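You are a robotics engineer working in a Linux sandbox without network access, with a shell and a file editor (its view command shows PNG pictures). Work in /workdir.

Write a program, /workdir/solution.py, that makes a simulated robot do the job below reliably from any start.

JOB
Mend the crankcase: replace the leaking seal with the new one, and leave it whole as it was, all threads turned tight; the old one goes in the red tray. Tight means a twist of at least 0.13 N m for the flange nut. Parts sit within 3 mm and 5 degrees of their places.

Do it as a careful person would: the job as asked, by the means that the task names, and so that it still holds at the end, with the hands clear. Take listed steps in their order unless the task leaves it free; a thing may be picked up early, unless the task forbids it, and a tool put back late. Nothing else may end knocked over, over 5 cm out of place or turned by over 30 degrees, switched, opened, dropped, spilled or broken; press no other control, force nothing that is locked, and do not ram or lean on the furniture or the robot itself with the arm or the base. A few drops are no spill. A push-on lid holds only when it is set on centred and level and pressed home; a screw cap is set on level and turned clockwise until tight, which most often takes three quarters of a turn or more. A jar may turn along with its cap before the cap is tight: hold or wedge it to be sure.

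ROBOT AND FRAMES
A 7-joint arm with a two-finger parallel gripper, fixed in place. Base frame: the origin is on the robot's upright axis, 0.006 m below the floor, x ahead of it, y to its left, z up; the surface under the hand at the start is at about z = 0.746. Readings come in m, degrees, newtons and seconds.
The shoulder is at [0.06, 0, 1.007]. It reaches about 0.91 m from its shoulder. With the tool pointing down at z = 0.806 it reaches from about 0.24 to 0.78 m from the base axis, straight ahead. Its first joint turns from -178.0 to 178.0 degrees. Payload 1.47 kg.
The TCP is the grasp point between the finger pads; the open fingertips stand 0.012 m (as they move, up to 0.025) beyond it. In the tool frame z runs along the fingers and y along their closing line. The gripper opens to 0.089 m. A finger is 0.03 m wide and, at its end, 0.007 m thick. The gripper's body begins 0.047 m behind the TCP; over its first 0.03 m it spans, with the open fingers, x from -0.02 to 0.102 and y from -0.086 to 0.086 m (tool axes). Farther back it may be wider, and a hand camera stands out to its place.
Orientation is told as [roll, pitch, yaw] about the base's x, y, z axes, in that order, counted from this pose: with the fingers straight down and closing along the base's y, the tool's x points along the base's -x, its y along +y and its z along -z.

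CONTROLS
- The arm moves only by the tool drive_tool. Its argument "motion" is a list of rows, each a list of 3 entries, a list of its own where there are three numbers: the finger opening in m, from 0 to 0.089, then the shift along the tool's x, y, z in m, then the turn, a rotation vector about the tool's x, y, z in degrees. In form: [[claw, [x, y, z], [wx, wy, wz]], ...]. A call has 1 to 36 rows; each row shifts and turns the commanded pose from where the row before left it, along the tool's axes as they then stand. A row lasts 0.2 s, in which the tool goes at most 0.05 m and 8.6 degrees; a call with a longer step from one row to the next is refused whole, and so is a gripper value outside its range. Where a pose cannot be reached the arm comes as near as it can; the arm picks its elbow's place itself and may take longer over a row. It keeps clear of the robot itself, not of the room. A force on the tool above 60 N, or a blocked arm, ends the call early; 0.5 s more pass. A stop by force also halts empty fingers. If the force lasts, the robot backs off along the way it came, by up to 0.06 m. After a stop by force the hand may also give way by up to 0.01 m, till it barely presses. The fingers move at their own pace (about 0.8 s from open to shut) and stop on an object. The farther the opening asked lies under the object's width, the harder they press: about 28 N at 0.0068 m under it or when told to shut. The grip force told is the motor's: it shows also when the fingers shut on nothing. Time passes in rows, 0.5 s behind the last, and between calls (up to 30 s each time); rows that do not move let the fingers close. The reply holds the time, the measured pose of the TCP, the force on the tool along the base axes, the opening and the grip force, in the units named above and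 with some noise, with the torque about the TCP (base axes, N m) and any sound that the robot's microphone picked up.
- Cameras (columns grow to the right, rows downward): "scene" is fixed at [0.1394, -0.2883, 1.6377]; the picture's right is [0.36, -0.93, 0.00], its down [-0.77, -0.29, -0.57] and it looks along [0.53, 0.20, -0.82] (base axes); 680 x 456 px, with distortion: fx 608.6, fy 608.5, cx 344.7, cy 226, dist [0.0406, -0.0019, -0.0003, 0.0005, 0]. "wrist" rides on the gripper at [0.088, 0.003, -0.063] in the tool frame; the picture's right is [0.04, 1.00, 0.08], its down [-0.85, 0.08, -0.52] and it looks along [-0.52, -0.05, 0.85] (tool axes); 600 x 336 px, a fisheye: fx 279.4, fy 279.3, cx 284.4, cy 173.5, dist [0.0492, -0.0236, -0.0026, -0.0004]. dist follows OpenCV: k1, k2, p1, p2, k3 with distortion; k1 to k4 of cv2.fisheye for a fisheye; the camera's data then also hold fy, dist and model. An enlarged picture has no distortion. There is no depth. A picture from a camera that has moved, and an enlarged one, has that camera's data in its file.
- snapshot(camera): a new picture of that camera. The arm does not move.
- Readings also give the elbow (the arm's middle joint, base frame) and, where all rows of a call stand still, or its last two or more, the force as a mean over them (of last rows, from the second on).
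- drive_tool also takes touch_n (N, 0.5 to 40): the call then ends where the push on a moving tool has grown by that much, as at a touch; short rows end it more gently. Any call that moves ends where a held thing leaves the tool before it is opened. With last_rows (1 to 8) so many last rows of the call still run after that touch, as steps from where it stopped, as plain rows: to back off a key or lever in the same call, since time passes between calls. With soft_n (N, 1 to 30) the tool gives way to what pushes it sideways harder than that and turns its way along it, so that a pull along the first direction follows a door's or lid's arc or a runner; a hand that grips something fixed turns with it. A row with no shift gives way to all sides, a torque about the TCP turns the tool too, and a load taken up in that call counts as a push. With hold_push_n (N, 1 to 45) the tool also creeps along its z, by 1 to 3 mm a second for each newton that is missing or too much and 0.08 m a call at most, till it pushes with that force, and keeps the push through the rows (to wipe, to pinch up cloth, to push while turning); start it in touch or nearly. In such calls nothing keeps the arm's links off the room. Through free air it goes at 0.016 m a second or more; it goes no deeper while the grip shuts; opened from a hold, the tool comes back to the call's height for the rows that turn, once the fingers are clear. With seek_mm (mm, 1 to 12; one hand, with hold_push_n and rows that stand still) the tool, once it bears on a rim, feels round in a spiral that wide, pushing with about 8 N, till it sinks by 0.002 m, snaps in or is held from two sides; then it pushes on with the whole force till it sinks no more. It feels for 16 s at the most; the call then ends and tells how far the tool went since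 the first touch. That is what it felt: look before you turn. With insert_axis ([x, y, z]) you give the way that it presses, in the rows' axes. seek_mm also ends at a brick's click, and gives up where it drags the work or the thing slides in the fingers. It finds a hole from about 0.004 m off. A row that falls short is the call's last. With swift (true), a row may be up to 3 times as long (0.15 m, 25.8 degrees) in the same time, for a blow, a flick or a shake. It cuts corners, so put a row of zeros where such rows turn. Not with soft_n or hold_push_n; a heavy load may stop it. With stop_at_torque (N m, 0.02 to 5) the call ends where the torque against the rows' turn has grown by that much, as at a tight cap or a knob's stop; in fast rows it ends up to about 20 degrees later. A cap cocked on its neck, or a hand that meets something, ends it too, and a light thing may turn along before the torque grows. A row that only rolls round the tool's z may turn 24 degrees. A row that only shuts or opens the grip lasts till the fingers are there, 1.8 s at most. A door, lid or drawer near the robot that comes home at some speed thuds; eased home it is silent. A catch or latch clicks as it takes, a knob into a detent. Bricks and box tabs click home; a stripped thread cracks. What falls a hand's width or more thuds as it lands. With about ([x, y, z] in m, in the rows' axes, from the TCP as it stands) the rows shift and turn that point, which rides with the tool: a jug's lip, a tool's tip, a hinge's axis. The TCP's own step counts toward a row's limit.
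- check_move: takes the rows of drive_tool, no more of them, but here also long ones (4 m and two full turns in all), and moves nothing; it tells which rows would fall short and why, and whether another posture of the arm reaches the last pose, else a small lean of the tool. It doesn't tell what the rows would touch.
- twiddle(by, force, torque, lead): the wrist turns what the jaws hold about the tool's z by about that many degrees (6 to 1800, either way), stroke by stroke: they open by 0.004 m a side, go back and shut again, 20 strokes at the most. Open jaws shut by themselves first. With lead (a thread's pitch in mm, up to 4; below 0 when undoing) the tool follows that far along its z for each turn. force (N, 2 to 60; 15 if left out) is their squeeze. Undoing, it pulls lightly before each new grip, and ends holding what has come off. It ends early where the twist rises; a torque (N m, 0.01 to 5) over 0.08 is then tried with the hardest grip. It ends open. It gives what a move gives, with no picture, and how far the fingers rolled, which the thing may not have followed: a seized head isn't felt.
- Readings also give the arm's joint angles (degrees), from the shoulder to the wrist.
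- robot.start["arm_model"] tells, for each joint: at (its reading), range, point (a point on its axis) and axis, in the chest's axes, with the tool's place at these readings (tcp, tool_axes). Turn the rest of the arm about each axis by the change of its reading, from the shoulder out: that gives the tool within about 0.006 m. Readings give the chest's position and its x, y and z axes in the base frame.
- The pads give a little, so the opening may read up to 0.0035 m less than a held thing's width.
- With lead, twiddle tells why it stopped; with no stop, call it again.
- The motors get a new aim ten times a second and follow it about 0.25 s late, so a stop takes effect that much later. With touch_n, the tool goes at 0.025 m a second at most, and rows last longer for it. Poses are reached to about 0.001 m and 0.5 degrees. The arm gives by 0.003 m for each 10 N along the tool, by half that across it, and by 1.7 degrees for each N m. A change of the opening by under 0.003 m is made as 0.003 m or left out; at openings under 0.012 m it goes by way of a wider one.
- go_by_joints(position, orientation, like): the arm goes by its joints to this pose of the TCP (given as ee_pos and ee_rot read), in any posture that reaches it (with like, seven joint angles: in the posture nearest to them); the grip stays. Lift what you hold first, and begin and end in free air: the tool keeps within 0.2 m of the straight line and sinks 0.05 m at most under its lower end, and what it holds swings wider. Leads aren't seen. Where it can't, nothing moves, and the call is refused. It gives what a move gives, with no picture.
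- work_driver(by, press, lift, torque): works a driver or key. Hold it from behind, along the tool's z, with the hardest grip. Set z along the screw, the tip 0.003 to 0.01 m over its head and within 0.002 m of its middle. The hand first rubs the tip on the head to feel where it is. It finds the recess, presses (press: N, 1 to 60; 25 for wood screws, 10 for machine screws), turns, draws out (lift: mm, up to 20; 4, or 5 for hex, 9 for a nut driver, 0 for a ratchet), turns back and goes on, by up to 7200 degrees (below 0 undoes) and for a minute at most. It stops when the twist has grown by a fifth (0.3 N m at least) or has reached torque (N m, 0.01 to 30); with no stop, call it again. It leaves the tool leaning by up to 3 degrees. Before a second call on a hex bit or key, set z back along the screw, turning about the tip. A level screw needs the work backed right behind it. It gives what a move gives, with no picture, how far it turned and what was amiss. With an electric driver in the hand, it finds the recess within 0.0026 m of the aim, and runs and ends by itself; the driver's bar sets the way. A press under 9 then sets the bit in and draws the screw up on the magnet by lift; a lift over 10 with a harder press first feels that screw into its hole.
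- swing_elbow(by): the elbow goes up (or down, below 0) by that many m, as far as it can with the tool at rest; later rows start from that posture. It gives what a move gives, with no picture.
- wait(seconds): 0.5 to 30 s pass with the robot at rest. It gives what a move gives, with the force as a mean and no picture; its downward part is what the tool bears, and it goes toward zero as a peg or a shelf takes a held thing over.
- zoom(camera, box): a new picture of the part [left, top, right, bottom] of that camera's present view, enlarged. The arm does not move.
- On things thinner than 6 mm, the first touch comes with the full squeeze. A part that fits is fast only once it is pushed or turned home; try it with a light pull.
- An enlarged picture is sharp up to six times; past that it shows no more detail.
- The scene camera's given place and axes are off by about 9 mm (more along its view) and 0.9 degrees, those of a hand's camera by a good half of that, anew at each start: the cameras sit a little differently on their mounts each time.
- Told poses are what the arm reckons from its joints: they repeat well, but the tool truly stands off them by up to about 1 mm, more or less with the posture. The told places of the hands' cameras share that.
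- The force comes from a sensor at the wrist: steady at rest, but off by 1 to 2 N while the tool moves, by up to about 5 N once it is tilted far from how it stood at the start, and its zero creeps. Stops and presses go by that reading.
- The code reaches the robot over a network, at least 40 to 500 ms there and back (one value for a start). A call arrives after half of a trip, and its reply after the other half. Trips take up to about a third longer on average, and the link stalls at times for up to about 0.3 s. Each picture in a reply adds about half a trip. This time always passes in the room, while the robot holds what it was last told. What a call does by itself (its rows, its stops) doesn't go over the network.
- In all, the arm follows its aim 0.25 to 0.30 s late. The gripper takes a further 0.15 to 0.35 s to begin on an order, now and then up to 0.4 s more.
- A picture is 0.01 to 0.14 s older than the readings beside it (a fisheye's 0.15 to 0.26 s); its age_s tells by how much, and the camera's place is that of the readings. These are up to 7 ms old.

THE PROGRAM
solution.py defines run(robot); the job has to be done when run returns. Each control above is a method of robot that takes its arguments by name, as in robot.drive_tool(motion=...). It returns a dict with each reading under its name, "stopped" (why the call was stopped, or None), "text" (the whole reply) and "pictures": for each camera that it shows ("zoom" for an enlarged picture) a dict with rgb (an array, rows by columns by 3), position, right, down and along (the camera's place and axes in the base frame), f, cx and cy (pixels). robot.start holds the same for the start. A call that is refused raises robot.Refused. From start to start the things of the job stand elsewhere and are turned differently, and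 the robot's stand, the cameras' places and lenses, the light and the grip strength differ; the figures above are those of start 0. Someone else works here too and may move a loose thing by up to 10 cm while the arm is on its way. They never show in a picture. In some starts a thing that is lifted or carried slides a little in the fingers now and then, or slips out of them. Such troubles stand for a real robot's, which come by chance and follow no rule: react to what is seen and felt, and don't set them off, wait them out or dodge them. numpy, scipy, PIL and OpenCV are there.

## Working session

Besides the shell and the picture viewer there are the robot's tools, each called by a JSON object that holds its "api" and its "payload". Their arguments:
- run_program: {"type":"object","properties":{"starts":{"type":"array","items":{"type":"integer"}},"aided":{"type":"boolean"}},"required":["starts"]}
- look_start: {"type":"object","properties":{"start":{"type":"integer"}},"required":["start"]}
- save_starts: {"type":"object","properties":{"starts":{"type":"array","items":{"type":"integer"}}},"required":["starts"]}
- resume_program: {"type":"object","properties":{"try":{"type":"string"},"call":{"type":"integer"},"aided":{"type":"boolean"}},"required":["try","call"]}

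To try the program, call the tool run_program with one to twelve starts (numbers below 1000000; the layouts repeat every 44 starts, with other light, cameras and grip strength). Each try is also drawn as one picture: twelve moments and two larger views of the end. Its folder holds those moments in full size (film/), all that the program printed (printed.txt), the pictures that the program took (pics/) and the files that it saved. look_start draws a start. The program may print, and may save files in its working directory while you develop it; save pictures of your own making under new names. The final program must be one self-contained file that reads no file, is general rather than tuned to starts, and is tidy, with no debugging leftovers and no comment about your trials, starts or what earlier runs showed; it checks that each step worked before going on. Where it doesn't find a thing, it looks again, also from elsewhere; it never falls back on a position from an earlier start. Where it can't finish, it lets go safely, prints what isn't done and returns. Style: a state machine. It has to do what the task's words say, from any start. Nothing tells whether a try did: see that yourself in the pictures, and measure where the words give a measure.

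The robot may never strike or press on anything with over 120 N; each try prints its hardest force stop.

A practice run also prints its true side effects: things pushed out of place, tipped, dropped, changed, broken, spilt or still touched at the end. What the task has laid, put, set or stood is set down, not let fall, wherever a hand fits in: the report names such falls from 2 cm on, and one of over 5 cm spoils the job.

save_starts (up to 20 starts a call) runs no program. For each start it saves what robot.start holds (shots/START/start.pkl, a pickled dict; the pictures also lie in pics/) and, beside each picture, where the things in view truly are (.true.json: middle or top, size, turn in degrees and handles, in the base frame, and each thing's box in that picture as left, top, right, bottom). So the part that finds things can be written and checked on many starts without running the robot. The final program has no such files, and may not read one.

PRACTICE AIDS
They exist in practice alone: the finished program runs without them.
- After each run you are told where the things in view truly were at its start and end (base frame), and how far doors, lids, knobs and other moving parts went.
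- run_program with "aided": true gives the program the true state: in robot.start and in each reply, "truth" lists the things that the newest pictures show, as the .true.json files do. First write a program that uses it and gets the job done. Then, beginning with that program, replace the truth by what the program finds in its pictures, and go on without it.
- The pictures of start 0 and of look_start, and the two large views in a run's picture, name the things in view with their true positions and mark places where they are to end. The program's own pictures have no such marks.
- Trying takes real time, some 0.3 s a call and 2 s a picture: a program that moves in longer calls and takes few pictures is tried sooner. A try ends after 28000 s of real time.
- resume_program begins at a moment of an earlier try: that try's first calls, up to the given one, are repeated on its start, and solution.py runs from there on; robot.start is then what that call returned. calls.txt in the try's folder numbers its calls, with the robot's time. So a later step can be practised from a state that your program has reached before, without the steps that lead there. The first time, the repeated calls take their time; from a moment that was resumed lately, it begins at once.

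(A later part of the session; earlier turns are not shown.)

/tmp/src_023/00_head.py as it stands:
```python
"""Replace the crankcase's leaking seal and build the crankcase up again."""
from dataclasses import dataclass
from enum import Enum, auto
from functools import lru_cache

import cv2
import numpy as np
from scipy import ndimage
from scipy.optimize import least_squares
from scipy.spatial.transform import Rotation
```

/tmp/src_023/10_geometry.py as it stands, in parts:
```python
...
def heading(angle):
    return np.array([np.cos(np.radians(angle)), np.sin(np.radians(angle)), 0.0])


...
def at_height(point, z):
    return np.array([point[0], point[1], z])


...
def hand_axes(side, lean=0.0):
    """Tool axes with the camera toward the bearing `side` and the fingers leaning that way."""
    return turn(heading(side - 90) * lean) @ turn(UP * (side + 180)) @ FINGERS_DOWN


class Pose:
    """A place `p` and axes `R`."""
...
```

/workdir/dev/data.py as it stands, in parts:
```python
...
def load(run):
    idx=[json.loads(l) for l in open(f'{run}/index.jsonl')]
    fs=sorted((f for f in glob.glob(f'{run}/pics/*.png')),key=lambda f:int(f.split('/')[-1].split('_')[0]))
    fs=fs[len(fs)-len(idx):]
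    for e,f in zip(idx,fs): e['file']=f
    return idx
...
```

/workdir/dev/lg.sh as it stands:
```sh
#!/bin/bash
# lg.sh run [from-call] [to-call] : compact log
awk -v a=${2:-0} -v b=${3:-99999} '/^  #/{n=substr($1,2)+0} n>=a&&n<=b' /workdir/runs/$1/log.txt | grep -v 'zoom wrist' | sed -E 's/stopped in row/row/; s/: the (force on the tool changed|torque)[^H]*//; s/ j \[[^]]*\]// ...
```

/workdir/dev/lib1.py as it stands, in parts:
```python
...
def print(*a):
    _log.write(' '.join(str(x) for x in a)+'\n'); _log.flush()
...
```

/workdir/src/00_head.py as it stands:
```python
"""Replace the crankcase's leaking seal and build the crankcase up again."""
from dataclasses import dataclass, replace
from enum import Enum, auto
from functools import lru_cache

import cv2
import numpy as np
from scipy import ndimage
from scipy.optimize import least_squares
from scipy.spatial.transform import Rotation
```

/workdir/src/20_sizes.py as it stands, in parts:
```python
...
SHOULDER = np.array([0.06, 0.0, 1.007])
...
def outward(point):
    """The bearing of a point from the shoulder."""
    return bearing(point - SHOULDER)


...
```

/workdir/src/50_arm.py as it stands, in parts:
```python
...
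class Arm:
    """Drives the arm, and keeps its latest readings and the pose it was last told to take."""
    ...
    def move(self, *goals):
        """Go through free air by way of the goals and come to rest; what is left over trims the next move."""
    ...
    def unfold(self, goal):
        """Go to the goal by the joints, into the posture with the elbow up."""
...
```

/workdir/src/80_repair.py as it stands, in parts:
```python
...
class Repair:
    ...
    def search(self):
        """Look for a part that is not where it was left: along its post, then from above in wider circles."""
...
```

{"api": "run_program", "payload": {"starts": [104,105,106,107,108,109,110,111,112,113], "aided": true}}

```text
start 104: the program ran to its end; ended at 1009 s after 311 calls; force stops 0; side effects: sc nut0 was dropped, not set down; picture: runs/030_start104/film.png
truly, at the start (base frame, m): splash shield middle [0.617, 0.104, 0.809], turned -79.0 degrees; three-legged pump middle [0.638, 0.108, 0.854], turned -79.0 degrees; steel spacer middle [0.702, 0.121, 0.817], turned -79.0 degrees; steel spacer middle [0.56, 0.169, 0.817], turned -79.0 degrees; steel spacer middle [0.589, 0.022, 0.817], turned -79.0 degrees; new seal middle [0.471, 0.054, 0.738], turned -115.0 degrees; flange nut middle [0.702, 0.121, 0.826], turned -79.0 degrees; flange nut middle [0.56, 0.169, 0.826], turned -79.0 degrees; flange nut middle [0.589, 0.022, 0.826], turned -79.0 degrees; red tray top [0.653, 0.321, 0.736], turned -100.0 degrees
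truly, at the end (base frame, m): splash shield middle [0.363, 0.171, 0.743], turned -75.0 degrees; three-legged pump middle [0.512, -0.234, 0.782], turned -75.0 degrees; steel spacer middle [0.402, 0.099, 0.735], turned -75.0 degrees; steel spacer middle [0.445, 0.196, 0.735], turned -95.0 degrees; steel spacer middle [0.411, -0.018, 0.735], turned -68.0 degrees; new seal middle [0.471, 0.054, 0.738], turned -115.0 degrees; flange nut middle [0.526, -0.067, 0.737], turned 175.0 degrees; flange nut middle [0.456, 0.135, 0.737], turned 176.0 degrees; flange nut middle [0.446, -0.071, 0.737], turned -169.0 degrees; leaking seal middle [0.614, 0.108, 0.864], turned -93.0 degrees; red tray top [0.653, 0.321, 0.736], turned -100.0 degrees; peg board middle [0.464, 0.342, 0.738], turned -65.0 degrees
trouble 79 PARK injected drop
trouble 115 PARK injected drop
trouble 151 PARK injected drop
Stopped: the leaking seal was not found where the hand can take it. Not done: put the leaking seal in the red tray, fit the new seal, fit the splash shield, fit the pump, fit the spacer, fit the spacer, fit the spacer, fit the nut, fit the nut, fit the nut.

start 105: the program ran to its end; ended at 1108 s after 314 calls; force stops 0; side effects: sc seal on the floor; sc spacer0 was dropped, not set down; picture: runs/030_start105/film.png
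truly, at the start (base frame, m): splash shield middle [0.647, -0.179, 0.824], turned -94.0 degrees; three-legged pump middle [0.67, -0.181, 0.871], turned -94.0 degrees; steel spacer middle [0.737, -0.185, 0.832], turned -94.0 degrees; steel spacer middle [0.607, -0.098, 0.832], turned -94.0 degrees; steel spacer middle [0.597, -0.254, 0.832], turned -94.0 degrees; new seal middle [0.464, -0.228, 0.75], turned 142.0 degrees; flange nut middle [0.737, -0.185, 0.842], turned -94.0 degrees; flange nut middle [0.607, -0.098, 0.842], turned -94.0 degrees; flange nut middle [0.597, -0.254, 0.842], turned -94.0 degrees; red tray top [0.748, 0.089, 0.747], turned -110.0 degrees
truly, at the end (base frame, m): splash shield middle [0.386, -0.087, 0.755], turned -105.0 degrees; three-legged pump middle [0.541, -0.347, 0.796], turned -95.0 degrees; steel spacer middle [0.721, -0.337, 0.747], turned 34.0 degrees; steel spacer middle [0.459, -0.047, 0.747], turned -108.0 degrees; steel spacer middle [0.384, -0.211, 0.747], turned -90.0 degrees; flange nut middle [0.465, -0.11, 0.748], turned 111.0 degrees; flange nut middle [0.522, -0.047, 0.75], turned 123.0 degrees; flange nut middle [0.423, -0.161, 0.748], turned 126.0 degrees; leaking seal middle [0.75, 0.088, 0.754], turned -130.0 degrees; red tray top [0.748, 0.089, 0.747], turned -110.0 degrees; peg board middle [0.593, 0.083, 0.75], turned -99.0 degrees
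trouble 106 PARK injected drop
trouble 159 PARK injected drop
trouble 208 PARK injected drop
Stopped: the new seal was not found where the hand can take it. Not done: fit the new seal, fit the splash shield, fit the pump, fit the spacer, fit the spacer, fit the spacer, fit the nut, fit the nut, fit the nut.

start 106: the program ran to its end; ended at 1723 s after 538 calls; force stops 0; side effects: sc nut2 was dropped, not set down; picture: runs/030_start106/film.png
truly, at the start (base frame, m): splash shield middle [0.641, -0.019, 0.813], turned -82.0 degrees; three-legged pump middle [0.663, -0.016, 0.859], turned -82.0 degrees; steel spacer middle [0.729, -0.006, 0.822], turned -82.0 degrees; steel spacer middle [0.586, 0.052, 0.822], turned -82.0 degrees; steel spacer middle [0.607, -0.102, 0.822], turned -82.0 degrees; new seal middle [0.764, -0.225, 0.74], turned 148.0 degrees; flange nut middle [0.729, -0.006, 0.831], turned -82.0 degrees; flange nut middle [0.586, 0.052, 0.831], turned -82.0 degrees; flange nut middle [0.607, -0.102, 0.831], turned -82.0 degrees; red tray top [0.681, 0.276, 0.737], turned -64.0 degrees
truly, at the end (base frame, m): splash shield middle [0.427, 0.201, 0.751], turned 34.0 degrees; three-legged pump middle [0.549, -0.293, 0.786], turned -75.0 degrees; steel spacer middle [0.474, -0.023, 0.737], turned -60.0 degrees; steel spacer middle [0.42, 0.015, 0.737], turned -97.0 degrees; steel spacer middle [0.437, -0.077, 0.737], turned -70.0 degrees; new seal middle [0.764, -0.225, 0.74], turned 148.0 degrees; flange nut middle [0.748, -0.145, 0.739], turned -90.0 degrees; flange nut middle [0.478, 0.042, 0.739], turned -60.0 degrees; flange nut middle [0.499, -0.081, 0.739], turned -46.0 degrees; leaking seal middle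 [0.641, -0.019, 0.815], turned -82.0 degrees; red tray top [0.681, 0.276, 0.737], turned -64.0 degrees; peg board middle [0.495, 0.217, 0.74], turned -76.0 degrees
trouble 77 PARK injected drop
trouble 146 PARK injected drop
trouble 224 PARK injected drop
Stopped: the arm did not get there (out of reach). Not done: take off the splash shield, put the leaking seal in the red tray, fit the new seal, fit the splash shield, fit the pump, fit the spacer, fit the spacer, fit the spacer, fit the nut, fit the nut, fit the nut.

start 107: the program ran to its end; ended at 508 s after 151 calls; force stops 0; side effects: sc nut0 was dropped, not set down; picture: runs/030_start107/film.png
truly, at the start (base frame, m): splash shield middle [0.406, -0.434, 0.832], turned -127.0 degrees; three-legged pump middle [0.424, -0.448, 0.879], turned -127.0 degrees; steel spacer middle [0.479, -0.489, 0.84], turned -127.0 degrees; steel spacer middle [0.417, -0.343, 0.84], turned -127.0 degrees; steel spacer middle [0.322, -0.47, 0.84], turned -127.0 degrees; new seal middle [0.258, -0.404, 0.757], turned -25.0 degrees; flange nut middle [0.479, -0.489, 0.849], turned -127.0 degrees; flange nut middle [0.417, -0.343, 0.849], turned -127.0 degrees; flange nut middle [0.322, -0.47, 0.849], turned -127.0 degrees; red tray top [0.613, -0.27, 0.754], turned -121.0 degrees
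truly, at the end (base frame, m): splash shield middle [0.406, -0.434, 0.832], turned -127.0 degrees; three-legged pump middle [0.424, -0.448, 0.879], turned -127.0 degrees; steel spacer middle [0.479, -0.489, 0.84], turned -127.0 degrees; steel spacer middle [0.417, -0.343, 0.84], turned -127.0 degrees; steel spacer middle [0.322, -0.47, 0.84], turned -127.0 degrees; new seal middle [0.258, -0.404, 0.757], turned -25.0 degrees; flange nut middle [0.235, -0.497, 0.755], turned 169.0 degrees; flange nut middle [0.331, -0.277, 0.755], turned 137.0 degrees; flange nut middle [0.322, -0.47, 0.849], turned -127.0 degrees; red tray top [0.613, -0.27, 0.754], turned -121.0 degrees; peg board middle [0.512, -0.153, 0.757], turned -101.0 degrees; red tray middle [0.613, -0.27, 0.761], turned -121.0 degrees
trouble 78 PARK injected drop
trouble 114 PARK injected drop
trouble 124 LOCATE the arm did not get there (out of reach)
Stopped: the arm did not get there (out of reach). Not done: take off the nut, take off the spacer, take off the spacer, take off the spacer, take off the pump, take off the splash shield, put the leaking seal in the red tray, fit the new seal, fit the splash shield, fit the pump, fit the spacer, fit the spacer, fit the spacer, fit the nut, fit the nut, fit the nut.

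start 108: the program ran to its end; ended at 670 s after 160 calls; force stops 0; side effects: sc nut0 was dropped, not set down; picture: runs/030_start108/film.png
truly, at the start (base frame, m): splash shield middle [0.612, -0.21, 0.82], turned -97.0 degrees; three-legged pump middle [0.634, -0.213, 0.868], turned -97.0 degrees; steel spacer middle [0.703, -0.222, 0.829], turned -97.0 degrees; steel spacer middle [0.576, -0.126, 0.829], turned -97.0 degrees; steel spacer middle [0.556, -0.284, 0.829], turned -97.0 degrees; new seal middle [0.646, -0.444, 0.745], turned 124.0 degrees; flange nut middle [0.703, -0.222, 0.838], turned -97.0 degrees; flange nut middle [0.576, -0.126, 0.838], turned -97.0 degrees; flange nut middle [0.556, -0.284, 0.838], turned -97.0 degrees; red tray top [0.721, 0.022, 0.742], turned -103.0 degrees
truly, at the end (base frame, m): splash shield middle [0.612, -0.21, 0.82], turned -97.0 degrees; three-legged pump middle [0.634, -0.213, 0.868], turned -97.0 degrees; steel spacer middle [0.703, -0.222, 0.829], turned -97.0 degrees; steel spacer middle [0.576, -0.126, 0.829], turned -97.0 degrees; steel spacer middle [0.556, -0.284, 0.829], turned -97.0 degrees; new seal middle [0.646, -0.444, 0.745], turned 124.0 degrees; flange nut middle [0.459, -0.16, 0.745], turned -169.0 degrees; flange nut middle [0.576, -0.126, 0.838], turned -97.0 degrees; flange nut middle [0.556, -0.284, 0.838], turned -97.0 degrees; red tray top [0.721, 0.022, 0.742], turned -103.0 degrees; peg board middle [0.566, 0.023, 0.745], turned -105.0 degrees
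trouble 76 PARK injected drop
trouble 157 SEARCH the nut was not found where the hand can take it
Stopped: the nut was not found where the hand can take it. Not done: take off the nut, take off the nut, take off the nut, take off the spacer, take off the spacer, take off the spacer, take off the pump, take off the splash shield, put the leaking seal in the red tray, fit the new seal, fit the splash shield, fit the pump, fit the spacer, fit the spacer, fit the spacer, fit the nut, fit the nut, fit the nut.

start 109: the program ran to its end; ended at 805 s after 198 calls; force stops 0; side effects: none; picture: runs/030_start109/film.png
truly, at the start (base frame, m): splash shield middle [0.598, -0.203, 0.82], turned -101.0 degrees; three-legged pump middle [0.62, -0.208, 0.867], turned -101.0 degrees; steel spacer middle [0.686, -0.221, 0.829], turned -101.0 degrees; steel spacer middle [0.569, -0.118, 0.829], turned -101.0 degrees; steel spacer middle [0.539, -0.271, 0.829], turned -101.0 degrees; new seal middle [0.707, -0.339, 0.747], turned 99.0 degrees; flange nut middle [0.686, -0.221, 0.838], turned -101.0 degrees; flange nut middle [0.569, -0.118, 0.838], turned -101.0 degrees; flange nut middle [0.539, -0.271, 0.838], turned -101.0 degrees; red tray top [0.713, 0.006, 0.744], turned -104.0 degrees
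truly, at the end (base frame, m): 
trouble 77 PARK injected drop
trouble 113 PARK injected drop
trouble 165 PARK injected drop
Stopped: the arm did not get there (out of reach). Not done: take off the spacer, take off the spacer, take off the spacer, take off the pump, take off the splash shield, put the leaking seal in the red tray, fit the new seal, fit the splash shield, fit the pump, fit the spacer, fit the spacer, fit the spacer, fit the nut, fit the nut, fit the nut.

start 110: the program ran to its end; ended at 1005 s after 298 calls; force stops 0; side effects: sc nut0 was dropped, not set down; picture: runs/030_start110/film.png
truly, at the start (base frame, m): splash shield middle [0.548, -0.289, 0.832], turned -104.0 degrees; three-legged pump middle [0.57, -0.294, 0.879], turned -104.0 degrees; steel spacer middle [0.637, -0.31, 0.84], turned -104.0 degrees; steel spacer middle [0.522, -0.201, 0.84], turned -104.0 degrees; steel spacer middle [0.485, -0.355, 0.84], turned -104.0 degrees; new seal middle [0.599, -0.521, 0.757], turned 136.0 degrees; flange nut middle [0.637, -0.31, 0.85], turned -104.0 degrees; flange nut middle [0.522, -0.201, 0.85], turned -104.0 degrees; flange nut middle [0.485, -0.355, 0.85], turned -104.0 degrees; red tray top [0.669, -0.064, 0.754], turned -99.0 degrees
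truly, at the end (base frame, m): splash shield middle [0.331, -0.206, 0.762], turned -105.0 degrees; three-legged pump middle [0.313, -0.538, 0.803], turned -93.0 degrees; steel spacer middle [0.411, -0.186, 0.754], turned -105.0 degrees; steel spacer middle [0.337, -0.309, 0.754], turned -90.0 degrees; new seal middle [0.711, -0.247, 0.762], turned -25.0 degrees; flange nut middle [0.41, -0.426, 0.757], turned -146.0 degrees; flange nut middle [0.443, -0.13, 0.755], turned -130.0 degrees; flange nut middle [0.385, -0.268, 0.755], turned -130.0 degrees; leaking seal middle [0.669, -0.062, 0.761], turned -105.0 degrees; red tray top [0.67, -0.064, 0.754], turned -99.0 degrees; peg board middle [0.532, -0.008, 0.757], turned -107.0 degrees; red tray middle [0.67, -0.064, 0.761], turned -99.0 degrees
trouble 78 PARK injected drop
trouble 114 PARK injected drop
trouble 165 PARK injected drop
Stopped: the new seal is no longer seen in the fingers. Not done: fit the new seal, fit the splash shield, fit the pump, fit the spacer, fit the spacer, fit the spacer, fit the nut, fit the nut, fit the nut.

start 111: the program ran to its end; ended at 1704 s after 580 calls; force stops 0; side effects: none; picture: runs/030_start111/film.png
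truly, at the start (base frame, m): splash shield middle [0.616, -0.114, 0.824], turned -93.0 degrees; three-legged pump middle [0.637, -0.115, 0.869], turned -93.0 degrees; steel spacer middle [0.702, -0.118, 0.832], turned -93.0 degrees; steel spacer middle [0.576, -0.037, 0.832], turned -93.0 degrees; steel spacer middle [0.569, -0.188, 0.832], turned -93.0 degrees; new seal middle [0.675, -0.244, 0.753], turned -28.0 degrees; flange nut middle [0.702, -0.118, 0.841], turned -93.0 degrees; flange nut middle [0.576, -0.037, 0.841], turned -93.0 degrees; flange nut middle [0.569, -0.188, 0.841], turned -93.0 degrees; red tray top [0.697, 0.083, 0.75], turned -93.0 degrees
truly, at the end (base frame, m): splash shield middle [0.617, -0.114, 0.824], turned -92.0 degrees; three-legged pump middle [0.637, -0.115, 0.869], turned -93.0 degrees; steel spacer middle [0.703, -0.119, 0.832], turned 84.0 degrees; steel spacer middle [0.576, -0.037, 0.832], turned -95.0 degrees; steel spacer middle [0.569, -0.188, 0.832], turned -91.0 degrees; flange nut middle [0.727, -0.347, 0.753], turned -10.0 degrees; flange nut middle [0.576, -0.037, 0.841], turned -32.0 degrees; flange nut middle [0.569, -0.188, 0.841], turned -89.0 degrees; leaking seal middle [0.697, 0.085, 0.757], turned -105.0 degrees; red tray top [0.697, 0.083, 0.75], turned -93.0 degrees; peg board middle [0.548, 0.1, 0.753], turned -85.0 degrees; red tray middle [0.697, 0.083, 0.757], turned -93.0 degrees
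trouble 77 PARK injected drop
trouble 117 PARK injected drop
trouble 153 PARK injected drop
Stopped: the nut or its place is out of reach. Not done: fit the nut.

start 112: the program ran to its end; ended at 1536 s after 553 calls; force stops 0; side effects: sc nut2 was dropped, not set down; picture: runs/030_start112/film.png
truly, at the start (base frame, m): splash shield middle [0.638, 0.131, 0.815], turned -77.0 degrees; three-legged pump middle [0.661, 0.136, 0.862], turned -77.0 degrees; steel spacer middle [0.728, 0.151, 0.823], turned -77.0 degrees; steel spacer middle [0.576, 0.199, 0.823], turned -77.0 degrees; steel spacer middle [0.611, 0.044, 0.823], turned -77.0 degrees; new seal middle [0.755, 0.251, 0.74], turned 27.0 degrees; flange nut middle [0.728, 0.151, 0.833], turned -77.0 degrees; flange nut middle [0.576, 0.199, 0.833], turned -77.0 degrees; flange nut middle [0.611, 0.044, 0.833], turned -77.0 degrees; red tray top [0.661, 0.433, 0.737], turned -101.0 degrees
truly, at the end (base frame, m): splash shield middle [0.638, 0.132, 0.815], turned -77.0 degrees; three-legged pump middle [0.661, 0.137, 0.862], turned -78.0 degrees; steel spacer middle [0.556, -0.045, 0.737], turned -77.0 degrees; steel spacer middle [0.57, 0.182, 0.749], turned 123.0 degrees; steel spacer middle [0.611, 0.043, 0.823], turned -73.0 degrees; flange nut middle [0.473, 0.095, 0.738], turned 14.0 degrees; flange nut middle [0.453, 0.154, 0.738], turned -59.0 degrees; flange nut middle [0.48, 0.031, 0.738], turned -38.0 degrees; leaking seal middle [0.66, 0.434, 0.744], turned -45.0 degrees; red tray top [0.659, 0.433, 0.737], turned -101.0 degrees; peg board middle [0.523, 0.342, 0.74], turned -111.0 degrees
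trouble 89 PARK injected drop
trouble 170 PARK injected drop
trouble 190 PARK injected drop
Stopped: the spacer was not found where the hand can take it. Not done: fit the spacer, fit the spacer, fit the nut, fit the nut, fit the nut.

start 113: the program ran to its end; ended at 1073 s after 316 calls; force stops 0; side effects: sc nut0 was dropped, not set down; picture: runs/030_start113/film.png
truly, at the start (base frame, m): splash shield middle [0.553, -0.079, 0.825], turned -90.0 degrees; three-legged pump middle [0.575, -0.079, 0.871], turned -90.0 degrees; steel spacer middle [0.642, -0.078, 0.834], turned -90.0 degrees; steel spacer middle [0.509, -0.002, 0.834], turned -90.0 degrees; steel spacer middle [0.509, -0.155, 0.834], turned -90.0 degrees; new seal middle [0.726, -0.133, 0.753], turned 3.0 degrees; flange nut middle [0.642, -0.078, 0.843], turned -90.0 degrees; flange nut middle [0.509, -0.002, 0.843], turned -90.0 degrees; flange nut middle [0.509, -0.155, 0.843], turned -90.0 degrees; red tray top [0.628, 0.168, 0.75], turned -89.0 degrees
truly, at the end (base frame, m): splash shield middle [0.561, 0.072, 0.765], turned 80.0 degrees; three-legged pump middle [0.501, -0.342, 0.798], turned -89.0 degrees; steel spacer middle [0.4, -0.067, 0.75], turned -135.0 degrees; steel spacer middle [0.353, -0.176, 0.75], turned -96.0 degrees; steel spacer middle [0.331, -0.237, 0.75], turned -90.0 degrees; new seal middle [0.726, -0.133, 0.753], turned 3.0 degrees; flange nut middle [0.643, -0.229, 0.751], turned -96.0 degrees; flange nut middle [0.402, -0.003, 0.751], turned 58.0 degrees; flange nut middle [0.403, -0.138, 0.751], turned 120.0 degrees; leaking seal middle [0.553, -0.079, 0.827], turned -90.0 degrees; red tray top [0.628, 0.168, 0.75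], turned -89.0 degrees; peg board middle [0.461, 0.162, 0.753], turned -87.0 degrees; red tray middle [0.628, 0.168, 0.756], turned -89.0 degrees
trouble 86 PARK injected drop
trouble 125 PARK injected drop
trouble 181 PARK injected drop
Stopped: the splash shield was not found where the hand can take it. Not done: take off the splash shield, put the leaking seal in the red tray, fit the new seal, fit the splash shield, fit the pump, fit the spacer, fit the spacer, fit the spacer, fit the nut, fit the nut, fit the nut.
```

```bash
cd /workdir && for r in runs/030_*; do echo "== $r"; awk '/^  #/{n=substr($1,2)+0} /^DROP|^TROUBLE/ && !/injected/{print n": "$0}' $r/log.txt | sed -E 's/\.0//g; s/, /,/g' | cut -c1-120 | uniq -f1 -c | sed -E 's/^ +//' | head -16; done
```

```text
== runs/030_start104
1 79: DROP nut PARK from [-120,-150,115] to ([-122,-150,6],'tilt',0,'moved',3)
1 115: DROP nut PARK from [-152,63,21] to ([-151,62,6],'tilt',0,'moved',2)
1 151: DROP nut PARK from [-159,-97,114] to ([-202,-138,6],'tilt',0,'moved',59)
1 186: DROP spacer PARK from [-154,124,18] to ([-150,124,4],'tilt',0,'moved',4)
1 203: TROUBLE the part slipped out of the fingers
1 250: DROP leaking seal DISCARD from [-0,1,148] to ([-2,4,133],'tilt',38,'moved',4)
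1 308: TROUBLE the leaking seal was not found where the hand can take it
== runs/030_start105
1 106: DROP nut PARK from [-79,89,119] to ([-134,124,7],'tilt',101,'moved',65)
1 159: DROP spacer PARK from [89,-139,114] to ([84,-152,4],'tilt',180,'moved',14)
1 208: DROP pump PARK from [-126,-177,154] to ([-95,-174,53],'tilt',0,'moved',31)
1 241: DROP leaking seal DISCARD from [-0,-0,153] to ([1,0,84],'tilt',0,'moved',1)
1 311: TROUBLE the new seal was not found where the hand can take it
== runs/030_start106
1 77: DROP nut PARK from [90,-141,113] to ([89,-140,6],'tilt',0,'moved',1)
1 146: DROP nut PARK from [-164,-38,118] to ([-149,-42,6],'tilt',0,'moved',16)
1 224: DROP splash shield PARK from [-220,147,151] to ([-181,247,18],'tilt',168,'moved',107)
8 261: TROUBLE the arm did not get there (out of reach)
== runs/030_start107
1 78: DROP nut PARK from [-93,-149,77] to ([-99,-153,5],'tilt',0,'moved',8)
1 114: DROP nut PARK from [-154,83,44] to ([-154,80,5],'tilt',0,'moved',3)
9 124: TROUBLE the arm did not get there (out of reach)
== runs/030_start108
1 76: DROP nut PARK from [-158,27,125] to ([-158,31,7],'tilt',93,'moved',4)
1 157: TROUBLE the nut was not found where the hand can take it
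== runs/030_start109
1 77: DROP nut PARK from [90,-70,133] to ([105,-32,17],'tilt',0,'moved',42)
1 113: DROP nut PARK from [-152,84,105] to ([-152,79,5],'tilt',0,'moved',5)
1 165: DROP nut PARK from [-88,-64,118] to None
3 183: TROUBLE the arm did not get there (out of reach)
1 189: DROP spacer PARK from [89,-78,141] to None
6 190: TROUBLE the arm did not get there (out of reach)
== runs/030_start110
1 78: DROP nut PARK from [-119,-149,72] to ([-102,-167,8],'tilt',97,'moved',24)
1 114: DROP nut PARK from [-154,93,45] to ([-139,129,6],'tilt',0,'moved',39)
1 165: DROP spacer PARK from [91,-70,119] to ([92,-69,17],'tilt',0,'moved',2)
1 214: DROP pump PARK from [-184,-305,155] to ([-170,-298,54],'tilt',0,'moved',15)
1 278: DROP new seal FIT from [1,0,155] to ([149,78,13],'tilt',19,'moved',167)
8 280: TROUBLE the new seal is no longer seen in the fingers
== runs/030_start111
1 77: DROP nut PARK from [90,-139,128] to ([121,-228,7],'tilt',97,'moved',94)
1 117: DROP nut PARK from [-149,81,31] to ([-148,82,5],'tilt',0,'moved',1)
1 153: DROP nut PARK from [-161,-39,18] to ([-162,-38,5],'tilt',0,'moved',1)
1 311: DROP pump FIT from [-109,-211,148] to ([-107,-224,51],'tilt',0,'moved',13)
1 376: DROP spacer FIT from [-121,-150,74] to ([-118,-170,4],'tilt',180,'moved',20)
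1 411: DROP nut FIT from [-162,-37,53] to ([-162,-37,5],'tilt',0,'moved',1)
9 561: TROUBLE the nut or its place is out of reach
== runs/030_start112
1 89: DROP nut PARK from [92,0,134] to None
1 170: DROP nut PARK from [-176,-64,60] to ([-176,-63,5],'tilt',0,'moved',1)
1 190: DROP spacer PARK from [-120,-150,74] to ([-118,-154,4],'tilt',0,'moved',4)
1 207: TROUBLE the part slipped out of the fingers
1 255: DROP splash shield PARK from [-242,-113,86] to ([-232,-112,12],'tilt',0,'moved',10)
1 276: DROP leaking seal DISCARD from [71,282,95] to ([66,279,11],'tilt',0,'moved',6)
2 287: TROUBLE the part slipped out of the fingers
1 337: DROP new seal FIT from [74,95,120] to ([0,212,7],'tilt',0,'moved',139)
4 350: TROUBLE the part slipped out of the fingers
1 393: TROUBLE the fingers did not shut on the new seal
1 472: DROP spacer FIT from [-81,72,120] to ([-55,65,16],'tilt',0,'moved',27)
1 550: TROUBLE the spacer was not found where the hand can take it
== runs/030_start113
1 86: DROP nut PARK from [90,-140,114] to None
1 125: DROP nut PARK from [-61,77,116] to ([-44,77,107],'tilt',0,'moved',17)
1 181: DROP nut PARK from [-151,-58,17] to ([-150,-59,6],'tilt',0,'moved',2)
1 217: DROP spacer PARK from [-202,-98,21] to ([-200,-97,5],'tilt',0,'moved',2)
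1 265: DROP splash shield PARK from [-6,212,151] to ([8,151,20],'tilt',164,'moved',62)
1 313: TROUBLE the splash shield was not found where the hand can take it
```

```bash
cd /workdir && dev/lg.sh 030_start107 117 128 | cut -c1-170; grep -E "^  #(12[0-6]) " runs/030_start107/log.txt | grep -oE "j \[[^]]*\]" | tr '\n' ' '; echo; echo; dev/lg.sh 030_start109 176 186 | cut -c1-170;  grep -E "^  #(17[0-9]|18[0-6]) " runs/030_start109/log.txt | grep -oE "j \[[^]]*\]" | tr '\n' ' '; echo; echo; dev/lg.sh 030_start106 255 264 | cut -c1-170; grep -E "^  #(25[0-9]|26[0-3]) " runs/030_start106/log.txt | grep -oE "j \[[^]]*\]" | tr '\n' ' '
```

```text
 #117 t451 36 [293.5,-235.7,941.2] [0.2,20.1,134.8] F [-0.1,-0.3,-0.2] T 0.05 w 88.8 0.2
 #118 t452 1 [293.5,-235.7,941.1] [0.2,20.1,134.8] F [-0.2,-0.2,-0.1] T 0.04 w 88.8 0.1
 anywhere nut [(0.86,[332.0,-277.0,750.0]),(0.48,[415.0,-284.0,762.0])] true [331.0,-277.0] foot 0.75 tilt 0 yaw 137.0
 #120 t459 18 [332.7,-276.8,810.5] [-0.3,-0.1,95.1] F [0.0,-0.4,0.2] T 0.02 w 22.3 0.0
 match nut score [0.97] guess [332.2,-276.9,749.8] -> ([331.6,-276.8,749.8],-12.6,0) true [331.0,-277.0] foot 0.75 tilt 0 yaw 137.0
STATE LOCATE nut PARK call 121 t 458.6
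 #122 t465 3 [332.7,-276.8,810.5] [-0.3,-0.1,95.1] F [0.1,-0.3,0.3] T 0.01 w 22.3 0.1
 match nut score [0.97] guess [332.2,-276.9,749.8] -> ([331.5,-276.8,749.8],-12.6,0) true [331.0,-277.0] foot 0.75 tilt 0 yaw 137.0
STATE NEXT_STEP nut PARK call 123 t 464.8
STATE LOCATE nut PARK call 123 t 464.8
 #124 t474 27 [323.8,-460.0,934.7] [-0.2,0.0,26.9] F [0.0,-0.3,-0.1] T 0.01 w 22.3 0.0
TROUBLE the arm did not get there (out of reach)
STATE RECOVER nut PARK call 124 t 474.4
 #125 t475 2 [323.4,-459.9,935.0] [-0.2,0.0,26.9] F [0.2,-0.1,0.0] T 0.01 w 22.3 0.0
 #126 t477 3 [323.4,-459.9,935.0] [-0.2,0.0,26.9] F [0.2,-0.2,-0.1] T 0.01 w 22.3 0.2
STATE LOCATE nut PARK call 126 t 476.7
 #127 t478 8 [323.4,-459.9,935.0] [-0.2,0.0,26.9] F [0.0,-0.1,-0.1] T 0.01 w 22.3 0.0
TROUBLE the arm did not get there (out of reach)
STATE RECOVER nut PARK call 127 t 477.5
 #128 t479 2 [323.4,-459.9,935.0] [-0.2,0.0,26.9] F [0.0,-0.2,0.0] T 0.01 w 22.3 0.0
j [96.0, 21.0, 24.0] j [96.0, 21.0, 24.0] j [93.0, 51.0, 60.0] j [93.0, 51.0, 60.0] j [93.0, 51.0, 60.0] 

 #176 t767 15 [686.9,-222.0,878.3] [0.0,-0.1,168.6] F [-0.3,0.2,-0.1] T -0.01 w 30.8 0.1
 match spacer score [0.83] guess [686.0,-222.1,824.8] -> ([685.7,-222.2,824.8],-11.4,0)
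STATE GRIP spacer PARK call 177 t 767.0
 #178 t769 3 [686.3,-222.0,877.8] [0.0,-0.1,168.6] F [-0.6,0.2,-0.1] T -0.01 w 30.8 0.1
 #179 t771 6 {'touch': 7} [685.7,-222.0,850.2] [0.0,-0.2,168.6] F [-0.3,0.2,0.0] T -0.01 w 30.8 0.0
 #180 t773 2 [685.8,-222.0,850.7] [0.0,-0.1,168.6] F [-0.5,0.3,0.0] T -0.01 w 19.6 21.6
 match spacer score [0.77] guess [685.7,-222.2,824.8] -> ([685.4,-222.2,824.8],-11.4,0)
STATE LIFT spacer PARK call 181 t 772.8
 #182 t775 5 {'touch': 12} [686.1,-221.9,874.6] [0.0,-0.1,168.6] F [-0.3,0.2,-0.3] T 0.0 w 19.6 22.5
STATE PARK spacer PARK call 182 t 775.3
 #183 t778 12 [669.9,-302.5,883.2] [-0.1,0.0,168.7] F [-0.3,0.2,-0.2] T -0.01 w 19.6 21.8
TROUBLE the arm did not get there (out of reach)
STATE RECOVER spacer PARK call 183 t 777.9
STATE PARK spacer PARK call 183 t 777.9
 #184 t779 33 [669.4,-301.8,890.8] [-0.1,0.0,168.7] F [-0.4,0.1,-0.3] T -0.01 w 19.6 21.8
TROUBLE the arm did not get there (out of reach)
STATE RECOVER spacer PARK call 184 t 779.3
STATE PARK spacer PARK call 184 t 779.3
 #185 t781 33 [669.2,-300.3,898.5] [0.1,0.5,169.2] F [-0.4,0.3,-0.2] T -0.02 w 19.6 22.1
TROUBLE the arm did not get there (out of reach)
STATE RECOVER spacer PARK call 185 t 780.7
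STATE PARK spacer PARK call 185 t 780.7
 #186 t782 11 [670.2,-297.8,906.7] [0.1,0.5,169.2] F [-0.1,0.3,-0.4] T -0.01 w 19.6 21.8
j [112.0, 47.0, 112.0] j [113.0, 48.0, 112.0] j [114.0, 58.0, 99.0] j [131.0, 34.0, -15.0] j [128.0, 42.0, -27.0] j [128.0, 42.0, -27.0] j [129.0, 43.0, -28.0] j [129.0, 43.0, -28.0] j [128.0, 42.0, -27.0] j [92.0, 78.0, -39.0] j [92.0, 77.0, -39.0] j [92.0, 77.0, -40.0] j [94.0, 74.0, -39.0] 

 anywhere splash shield [] true [427.0,201.0] foot 0.732 tilt 168 yaw 34.0
 #256 t871 18 [660.9,96.9,929.2] [-0.3,19.8,-171.8] F [0.5,-0.1,0.4] T 0.01 w 88.8 0.1
 anywhere splash shield [] true [427.0,201.0] foot 0.732 tilt 168 yaw 34.0
 #258 t880 36 [214.1,263.3,929.2] [-9.7,10.9,10.5] F [0.3,-0.2,-0.3] T -0.03 w 88.8 0.0
 #259 t884 14 [131.8,293.9,929.2] [0.1,20.2,45.2] F [-0.1,-0.4,0.0] T -0.01 w 88.8 0.1
 anywhere splash shield [] true [427.0,201.0] foot 0.732 tilt 168 yaw 34.0
 #261 t889 35 [173.7,47.4,929.5] [-1.5,7.7,-13.0] F [0.1,-0.5,-0.1] T -0.01 w 88.8 0.1
TROUBLE the arm did not get there (out of reach)
STATE RECOVER splash shield PARK call 261 t 889.0
 #262 t890 2 [173.7,47.6,929.6] [-1.6,7.7,-13.0] F [0.4,-1.0,-0.3] T -0.02 w 70.7 0.1
 #263 t892 3 [173.7,47.6,929.6] [-1.6,7.7,-13.0] F [0.4,-0.7,-0.3] T -0.02 w 70.7 0.1
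STATE LOCATE splash shield PARK call 263 t 891.7
 #264 t900 36 [426.4,205.1,799.3] [0.1,-0.3,-179.8] F [-0.1,0.0,0.0] T -0.01 w 70.7 0.1
j [19.0, 1.0, 0.0] j [-4.0, -4.0, 5.0] j [29.0, 7.0, -4.0] j [7.0, -3.0, 3.0] j [22.0, 8.0, -140.0] j [23.0, 14.0, -164.0] j [-22.0, -16.0, -123.0] j [-22.0, -16.0, -123.0] j [-22.0, -16.0, -123.0] 
```

```bash
cd /workdir && cat > dev/j3.py <<'E'
import sys,glob,re,numpy as np
for run in sorted(sum((glob.glob(f'/workdir/runs/{a}*') for a in sys.argv[1:]),[])):
    prev=None;out=[];mx=0
    for l in open(run+'/log.txt'):
        if l.startswith('STATE'): st=l.split()[1]
        if m:=re.search(r'#(\d+) .*(\[[^]]*\]) (\[[^]]*\]) F .* j (\[.*?\])',l):
            n,p,r,j=int(m[1]),eval(m[2]),eval(m[3]),eval(m[4])
            if n>6: mx=max(mx,abs(j[0]))
            if prev and n>6 and abs(j[0])>45 and abs(j[0])-abs(prev[2][0])>20: out.append(f'#{n} {st} r {np.hypot(prev[0][0]-60,prev[0][1]):.0f}->{np.hypot(p[0]-60,p[1]):.0f} z{p[2]:.0f} lean {r[1]:.0f} j {list(map(int,prev[2]))}->{list(map(int,j))}')
            prev=(p,r,j)
    print(run.split('/')[-1],mx,*out[:3],sep='\n    ' if out else ' ')
E
python3 dev/j3.py 029 030; python3 - <<'E'
import pickle
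d=pickle.load(open('/workdir/shots/1/start.pkl','rb')) if __import__('os').path.exists('/workdir/shots/1/start.pkl') else None
m=d['arm_model']; print(m if not isinstance(m,dict) else {k:v for k,v in m.items()})
E
```

```text
029_start100
    111.0
    #160 SEARCH r 288->389 z788 lean 0 j [41, 50, -35]->[111, 25, -59]
    #172 PARK r 457->341 z776 lean 0 j [64, -16, -114]->[93, 38, -118]
029_start101
    142.0
    #13 MEASURE r 566->570 z994 lean 0 j [15, -5, 113]->[47, -18, -92]
    #30 MEASURE r 646->503 z896 lean -0 j [38, -27, -27]->[61, -22, -79]
    #220 PARK r 559->341 z790 lean 0 j [51, -24, 4]->[83, 35, -8]
029_start102 50.0
029_start103
    99.0
    #13 MEASURE r 559->562 z994 lean -0 j [16, -5, 117]->[46, -17, -88]
    #30 MEASURE r 642->505 z884 lean 0 j [38, -28, -22]->[59, -23, -73]
    #186 LOCATE r 351->469 z939 lean -0 j [48, 7, -113]->[70, -5, 45]
029_start74
    96.0
    #246 LOCATE r 338->342 z802 lean 0 j [32, 93, -129]->[64, 20, -53]
    #255 PARK r 342->348 z804 lean -11 j [75, 20, -52]->[96, 8, -42]
    #261 SEARCH r 283->342 z802 lean 0 j [36, 43, -29]->[74, 29, 15]
029_start82
    51.0
    #199 PARK r 525->340 z797 lean 1 j [19, -5, -12]->[50, 13, 8]
029_start92
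    114.0
    #215 LOCATE r 531->519 z903 lean 0 j [34, -14, 51]->[55, -21, 6]
    #222 PARK r 520->399 z784 lean 0 j [56, -20, 5]->[108, 43, 2]
    #254 FIT r 674->519 z907 lean 0 j [32, -31, 50]->[57, -22, 7]
029_start93 43.0
029_start94 55.0
029_start95 58.0
029_start97
    134.0
    #156 PARK r 458->348 z778 lean 0 j [27, -7, -24]->[59, 1, 13]
    #178 LOCATE r 438->497 z870 lean 0 j [76, 28, 19]->[100, 48, 69]
    #199 PARK r 510->534 z860 lean 0 j [93, 36, 55]->[114, 41, 11]
029_start99
    90.0
    #202 PARK r 537->342 z795 lean 0 j [40, -15, 7]->[69, 19, 14]
    #223 LOCATE r 752->754 z817 lean 36 j [21, -35, 58]->[58, -32, -48]
    #251 LOCATE r 537->342 z814 lean -0 j [49, -19, 10]->[71, 32, 4]
030_start104
    161.0
    #16 MEASURE r 575->574 z994 lean 0 j [19, -7, 125]->[50, -21, -83]
    #293 SEARCH r 760->291 z910 lean 20 j [22, -43, 30]->[111, -34, -116]
    #295 SEARCH r 291->297 z910 lean 20 j [111, -34, -116]->[161, -24, 18]
030_start105
    64.0
    #288 SEARCH r 499->292 z919 lean 20 j [-10, -1, 0]->[-64, -24, -125]
030_start106
    157.0
    #13 MEASURE r 587->591 z994 lean 0 j [14, -6, 116]->[46, -22, -92]
    #229 SEARCH r 295->415 z800 lean 0 j [28, 34, -22]->[60, -22, 44]
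    #283 SEARCH r 257->358 z930 lean 20 j [-10, 4, -156]->[48, 50, -34]
030_start107
    96.0
    #13 MEASURE r 565->571 z994 lean -0 j [16, -5, 110]->[46, -18, -99]
    #120 SEARCH r 332->389 z810 lean -0 j [36, 40, -30]->[96, 21, 24]
030_start108
    62.0
    #109 SEARCH r 343->281 z916 lean 16 j [-27, -30, 23]->[-54, -19, -119]
    #143 SEARCH r 330->255 z834 lean -1 j [13, 11, -159]->[48, 39, 23]
030_start109
    136.0
    #13 MEASURE r 582->585 z994 lean -0 j [18, -7, 116]->[50, -23, -87]
    #30 MEASURE r 662->523 z891 lean -0 j [37, -28, -25]->[59, -26, -74]
    #122 SEARCH r 486->307 z919 lean 20 j [54, -32, -102]->[116, -18, -132]
030_start110
    104.0
    #30 MEASURE r 651->506 z904 lean 0 j [34, -24, -32]->[55, -17, -88]
    #174 LOCATE r 676->503 z971 lean 0 j [41, -37, 28]->[91, -42, -100]
    #230 PARK r 567->340 z798 lean 1 j [66, -36, 6]->[98, -43, 9]
030_start111
    129.0
    #13 MEASURE r 574->577 z994 lean -0 j [18, -6, 116]->[49, -21, -92]
    #185 PARK r 517->388 z790 lean 0 j [60, -28, -102]->[112, 23, -118]
    #235 LOCATE r 341->568 z913 lean 0 j [69, 29, -45]->[118, 34, -31]
030_start112
    77.0
    #429 LOCATE r 593->492 z877 lean -0 j [-23, 12, -7]->[-48, 15, 38]
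    #510 SEARCH r 578->519 z806 lean 36 j [36, -16, 11]->[60, 24, -82]
    #518 SEARCH r 706->300 z912 lean 20 j [27, -22, -12]->[49, 23, -172]
030_start113 42.0
{'at': [-85.61, -52.04, 45.19, 121.6, 34.51, 98.75, 132.13], 'range': [[-175.0, 175.0], [-116.0, 118.0], [-175.0, 175.0], [-3.0, 181.0], [-175.0, 175.0], [-95.0, 178.0], [-175.0, 175.0]], 'point': [[0.06, 0.0, 0.0], [0.06, 0.0, 0.0], [0.0423, 0.2303, 0.1802], [0.0812, 0.2105, 0.2094], [0.3341, -0.0043, 0.3243], [0.3341, -0.0043, 0.3243], [0.3851, -0.0606, 0.2272]], 'axis': [[0.0, 0.0, 1.0], [0.9971, 0.0765, 0.0], [-0.0603, 0.7861, 0.6151], [0.6693, 0.4891, -0.5593], [0.6623, -0.7339, 0.1509], [0.7423, 0.6701, 0.0009], [-0.0001, 0.0015, -1.0]], 'slides': [False, False, False, False, False, False, False], 'tcp': [0.385, -0.0604, 0.0774], 'tool_axes': [[-1.0, 0.001, 0.0001], [0.001, 1.0, 0.0015], [-0.0001, 0.0015, -1.0]]}
```

```bash
cd /workdir
cat src/00_head.py src/10_geometry.py src/20_sizes.py src/50_arm.py > solution.py && cat >> solution.py <<'E'
def run(robot):
    arm=Arm(robot); last=[None]; rd=arm.read
    def read(r): last[0]=r; return rd(r)
    arm.read=read
    def show(t):
        r=last[0]; e=np.array(r['elbow'])-SHOULDER
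        print(t,'t%.0f'%r['clock'],(arm.pose.p*1e3).round(1).tolist(),'az%.0f'%outward(arm.pose.p),np.round(r['joint angles']).astype(int).tolist(),'el %.0f %.0f'%(1e3*e@heading(outward(arm.pose.p)+90),1e3*e[2]),(r['stopped'] or '')[:60])
    def swing():
        try: arm.read(robot.swing_elbow(by=0.3)); show('  swing')
        except robot.Refused as e: print('  refused',e)
    def go(r,az,z,side=0,lean=0): arm.move(Pose(at_height(SHOULDER+heading(az)*r,z),hand_axes(az+side,lean))); show('go %.2f'%r)
    arm.unfold(Pose(at_height(SHOULDER+heading(-40)*0.55,1.05),hand_axes(-40))); show('unfold')
    go(.57,-40,1.0,-120); go(.57,-40,1.0,120); swing(); print(last[0]['text'][:300]); swing(); go(.57,-40,1.0,0); swing()
    go(.34,-40,.86); swing(); go(.29,-20,.92,0,20); swing(); go(.39,-50,.85,-40); swing(); go(.5,-60,1.0,-100); go(.5,-60,1.0,100)
    go(.34,-40,.86); swing(); go(.29,-20,.92,0,20); swing(); go(.39,-50,.85,-40); swing(); go(.5,-60,1.0,0); swing()
E
```

```text
(no output)
```

{"api": "run_program", "payload": {"starts": [1], "aided": true}}

```text
start 1: the program ran to its end; ended at 74 s after 26 calls; force stops 0; side effects: none; picture: runs/031_start1/film.png
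truly, at the start (base frame, m): splash shield middle [0.566, -0.18, 0.812], turned -101.0 degrees; three-legged pump middle [0.587, -0.184, 0.857], turned -101.0 degrees; steel spacer middle [0.651, -0.196, 0.82], turned -101.0 degrees; steel spacer middle [0.537, -0.098, 0.82], turned -101.0 degrees; steel spacer middle [0.509, -0.246, 0.82], turned -101.0 degrees; new seal middle [0.714, -0.316, 0.741], turned -168.0 degrees; flange nut middle [0.651, -0.196, 0.829], turned -101.0 degrees; flange nut middle [0.537, -0.098, 0.829], turned -101.0 degrees; flange nut middle [0.509, -0.246, 0.829], turned -101.0 degrees; red tray top [0.681, 0.024, 0.739], turned -97.0 degrees; peg board middle [0.499, 0.055, 0.742], turned -124.0 degrees
truly, at the end (base frame, m): splash shield middle [0.566, -0.18, 0.812], turned -101.0 degrees; three-legged pump middle [0.587, -0.184, 0.857], turned -101.0 degrees; steel spacer middle [0.651, -0.196, 0.82], turned -101.0 degrees; steel spacer middle [0.537, -0.098, 0.82], turned -101.0 degrees; steel spacer middle [0.509, -0.246, 0.82], turned -101.0 degrees; new seal middle [0.714, -0.316, 0.741], turned -168.0 degrees; flange nut middle [0.651, -0.196, 0.829], turned -101.0 degrees; flange nut middle [0.537, -0.098, 0.829], turned -101.0 degrees; flange nut middle [0.509, -0.246, 0.829], turned -101.0 degrees; red tray top [0.681, 0.024, 0.739], turned -97.0 degrees; tall nut middle [0.44, -0.74, 0.741], turned -66.0 degrees; tall nut middle [0.34, -0.78, 0.741], turned -121.0 degrees
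unfold t5 [481.3, -353.9, 1049.7] az-40 [-42, 14, 2, 85, 0, 80, 0] el -2 271 
go 0.57 t10 [496.3, -366.6, 1000.0] az-40 [-30, 19, -12, 88, 4, 74, 117] el 15 261 
go 0.57 t21 [496.8, -366.2, 1000.0] az-40 [-50, 19, 12, 88, -4, 74, -117] el -14 260 
  swing t22 [496.8, -366.2, 1000.1] az-40 [-50, 19, 12, 88, -4, 74, -117] el -14 260 
clock: 22.0
ee_pos: [0.4968, -0.3662, 1.0001]
ee_rot: [0.2, 0.1, -100.0]
contact_force: [0.1, -0.1, 0.2]
ft_torque: [0.01, 0.02, 0.0]
width: 0.0887
gripper_force: 0.0
joint angles: [-50.4, 19.0, 12.5, 87.6, -4.1, 73.8, -117.4]
elbow: [0.1601, -0.1028, 1.2673]
out of reach, approached as far as the a
  swing t23 [496.8, -366.2, 1000.1] az-40 [-50, 19, 12, 88, -4, 74, -117] el -14 260 
go 0.57 t29 [496.8, -365.9, 999.6] az-40 [-40, 19, 0, 88, 0, 74, 0] el -1 261 
  swing t30 [496.8, -366.0, 999.7] az-40 [-40, 19, 0, 88, 0, 74, 0] el -1 261 
go 0.34 t33 [320.1, -219.0, 860.2] az-40 [-40, -15, -1, 152, 0, 43, 0] el -1 296 
  swing t34 [320.3, -219.0, 860.2] az-40 [-40, -15, -1, 152, 0, 43, 0] el -0 296 
go 0.29 t37 [331.9, -99.3, 920.1] az-20 [-19, -53, -1, 172, -2, 41, 1] el -5 217 
  swing t38 [332.0, -99.4, 920.1] az-20 [-19, -53, -1, 172, -2, 41, 1] el -5 217 
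go 0.39 t42 [311.1, -298.9, 849.6] az-50 [-40, -4, -10, 143, -1, 41, 41] el -4 296 
  swing t43 [311.1, -298.9, 849.8] az-50 [-40, -4, -10, 143, -1, 41, 41] el -4 296 
go 0.50 t47 [310.3, -433.7, 999.5] az-60 [-46, 5, -15, 106, 1, 69, 99] el 5 287 
go 0.50 t56 [310.0, -433.6, 999.5] az-60 [-50, 5, -10, 106, 1, 69, -101] el 4 288 
go 0.34 t60 [320.8, -218.7, 860.1] az-40 [-48, -15, 8, 152, 3, 44, -2] el 11 296 
  swing t61 [320.9, -218.8, 860.2] az-40 [-48, -15, 8, 152, 3, 44, -2] el 11 296 
go 0.29 t64 [333.3, -98.8, 920.3] az-20 [-18, -53, -2, 172, -2, 41, 2] el -7 218 
  swing t65 [333.3, -98.9, 920.3] az-20 [-18, -53, -2, 172, -2, 41, 2] el -7 218 
go 0.39 t69 [311.4, -298.3, 850.5] az-50 [-40, -4, -10, 143, -1, 42, 40] el -5 296 
  swing t70 [311.5, -298.3, 850.6] az-50 [-40, -4, -10, 143, -1, 42, 40] el -5 296 
go 0.50 t73 [309.2, -433.0, 999.7] az-60 [-44, 5, -17, 106, 2, 69, -1] el 6 288 
  swing t74 [309.2, -432.8, 999.5] az-60 [-44, 5, -17, 106, 2, 69, -1] el 6 288
```

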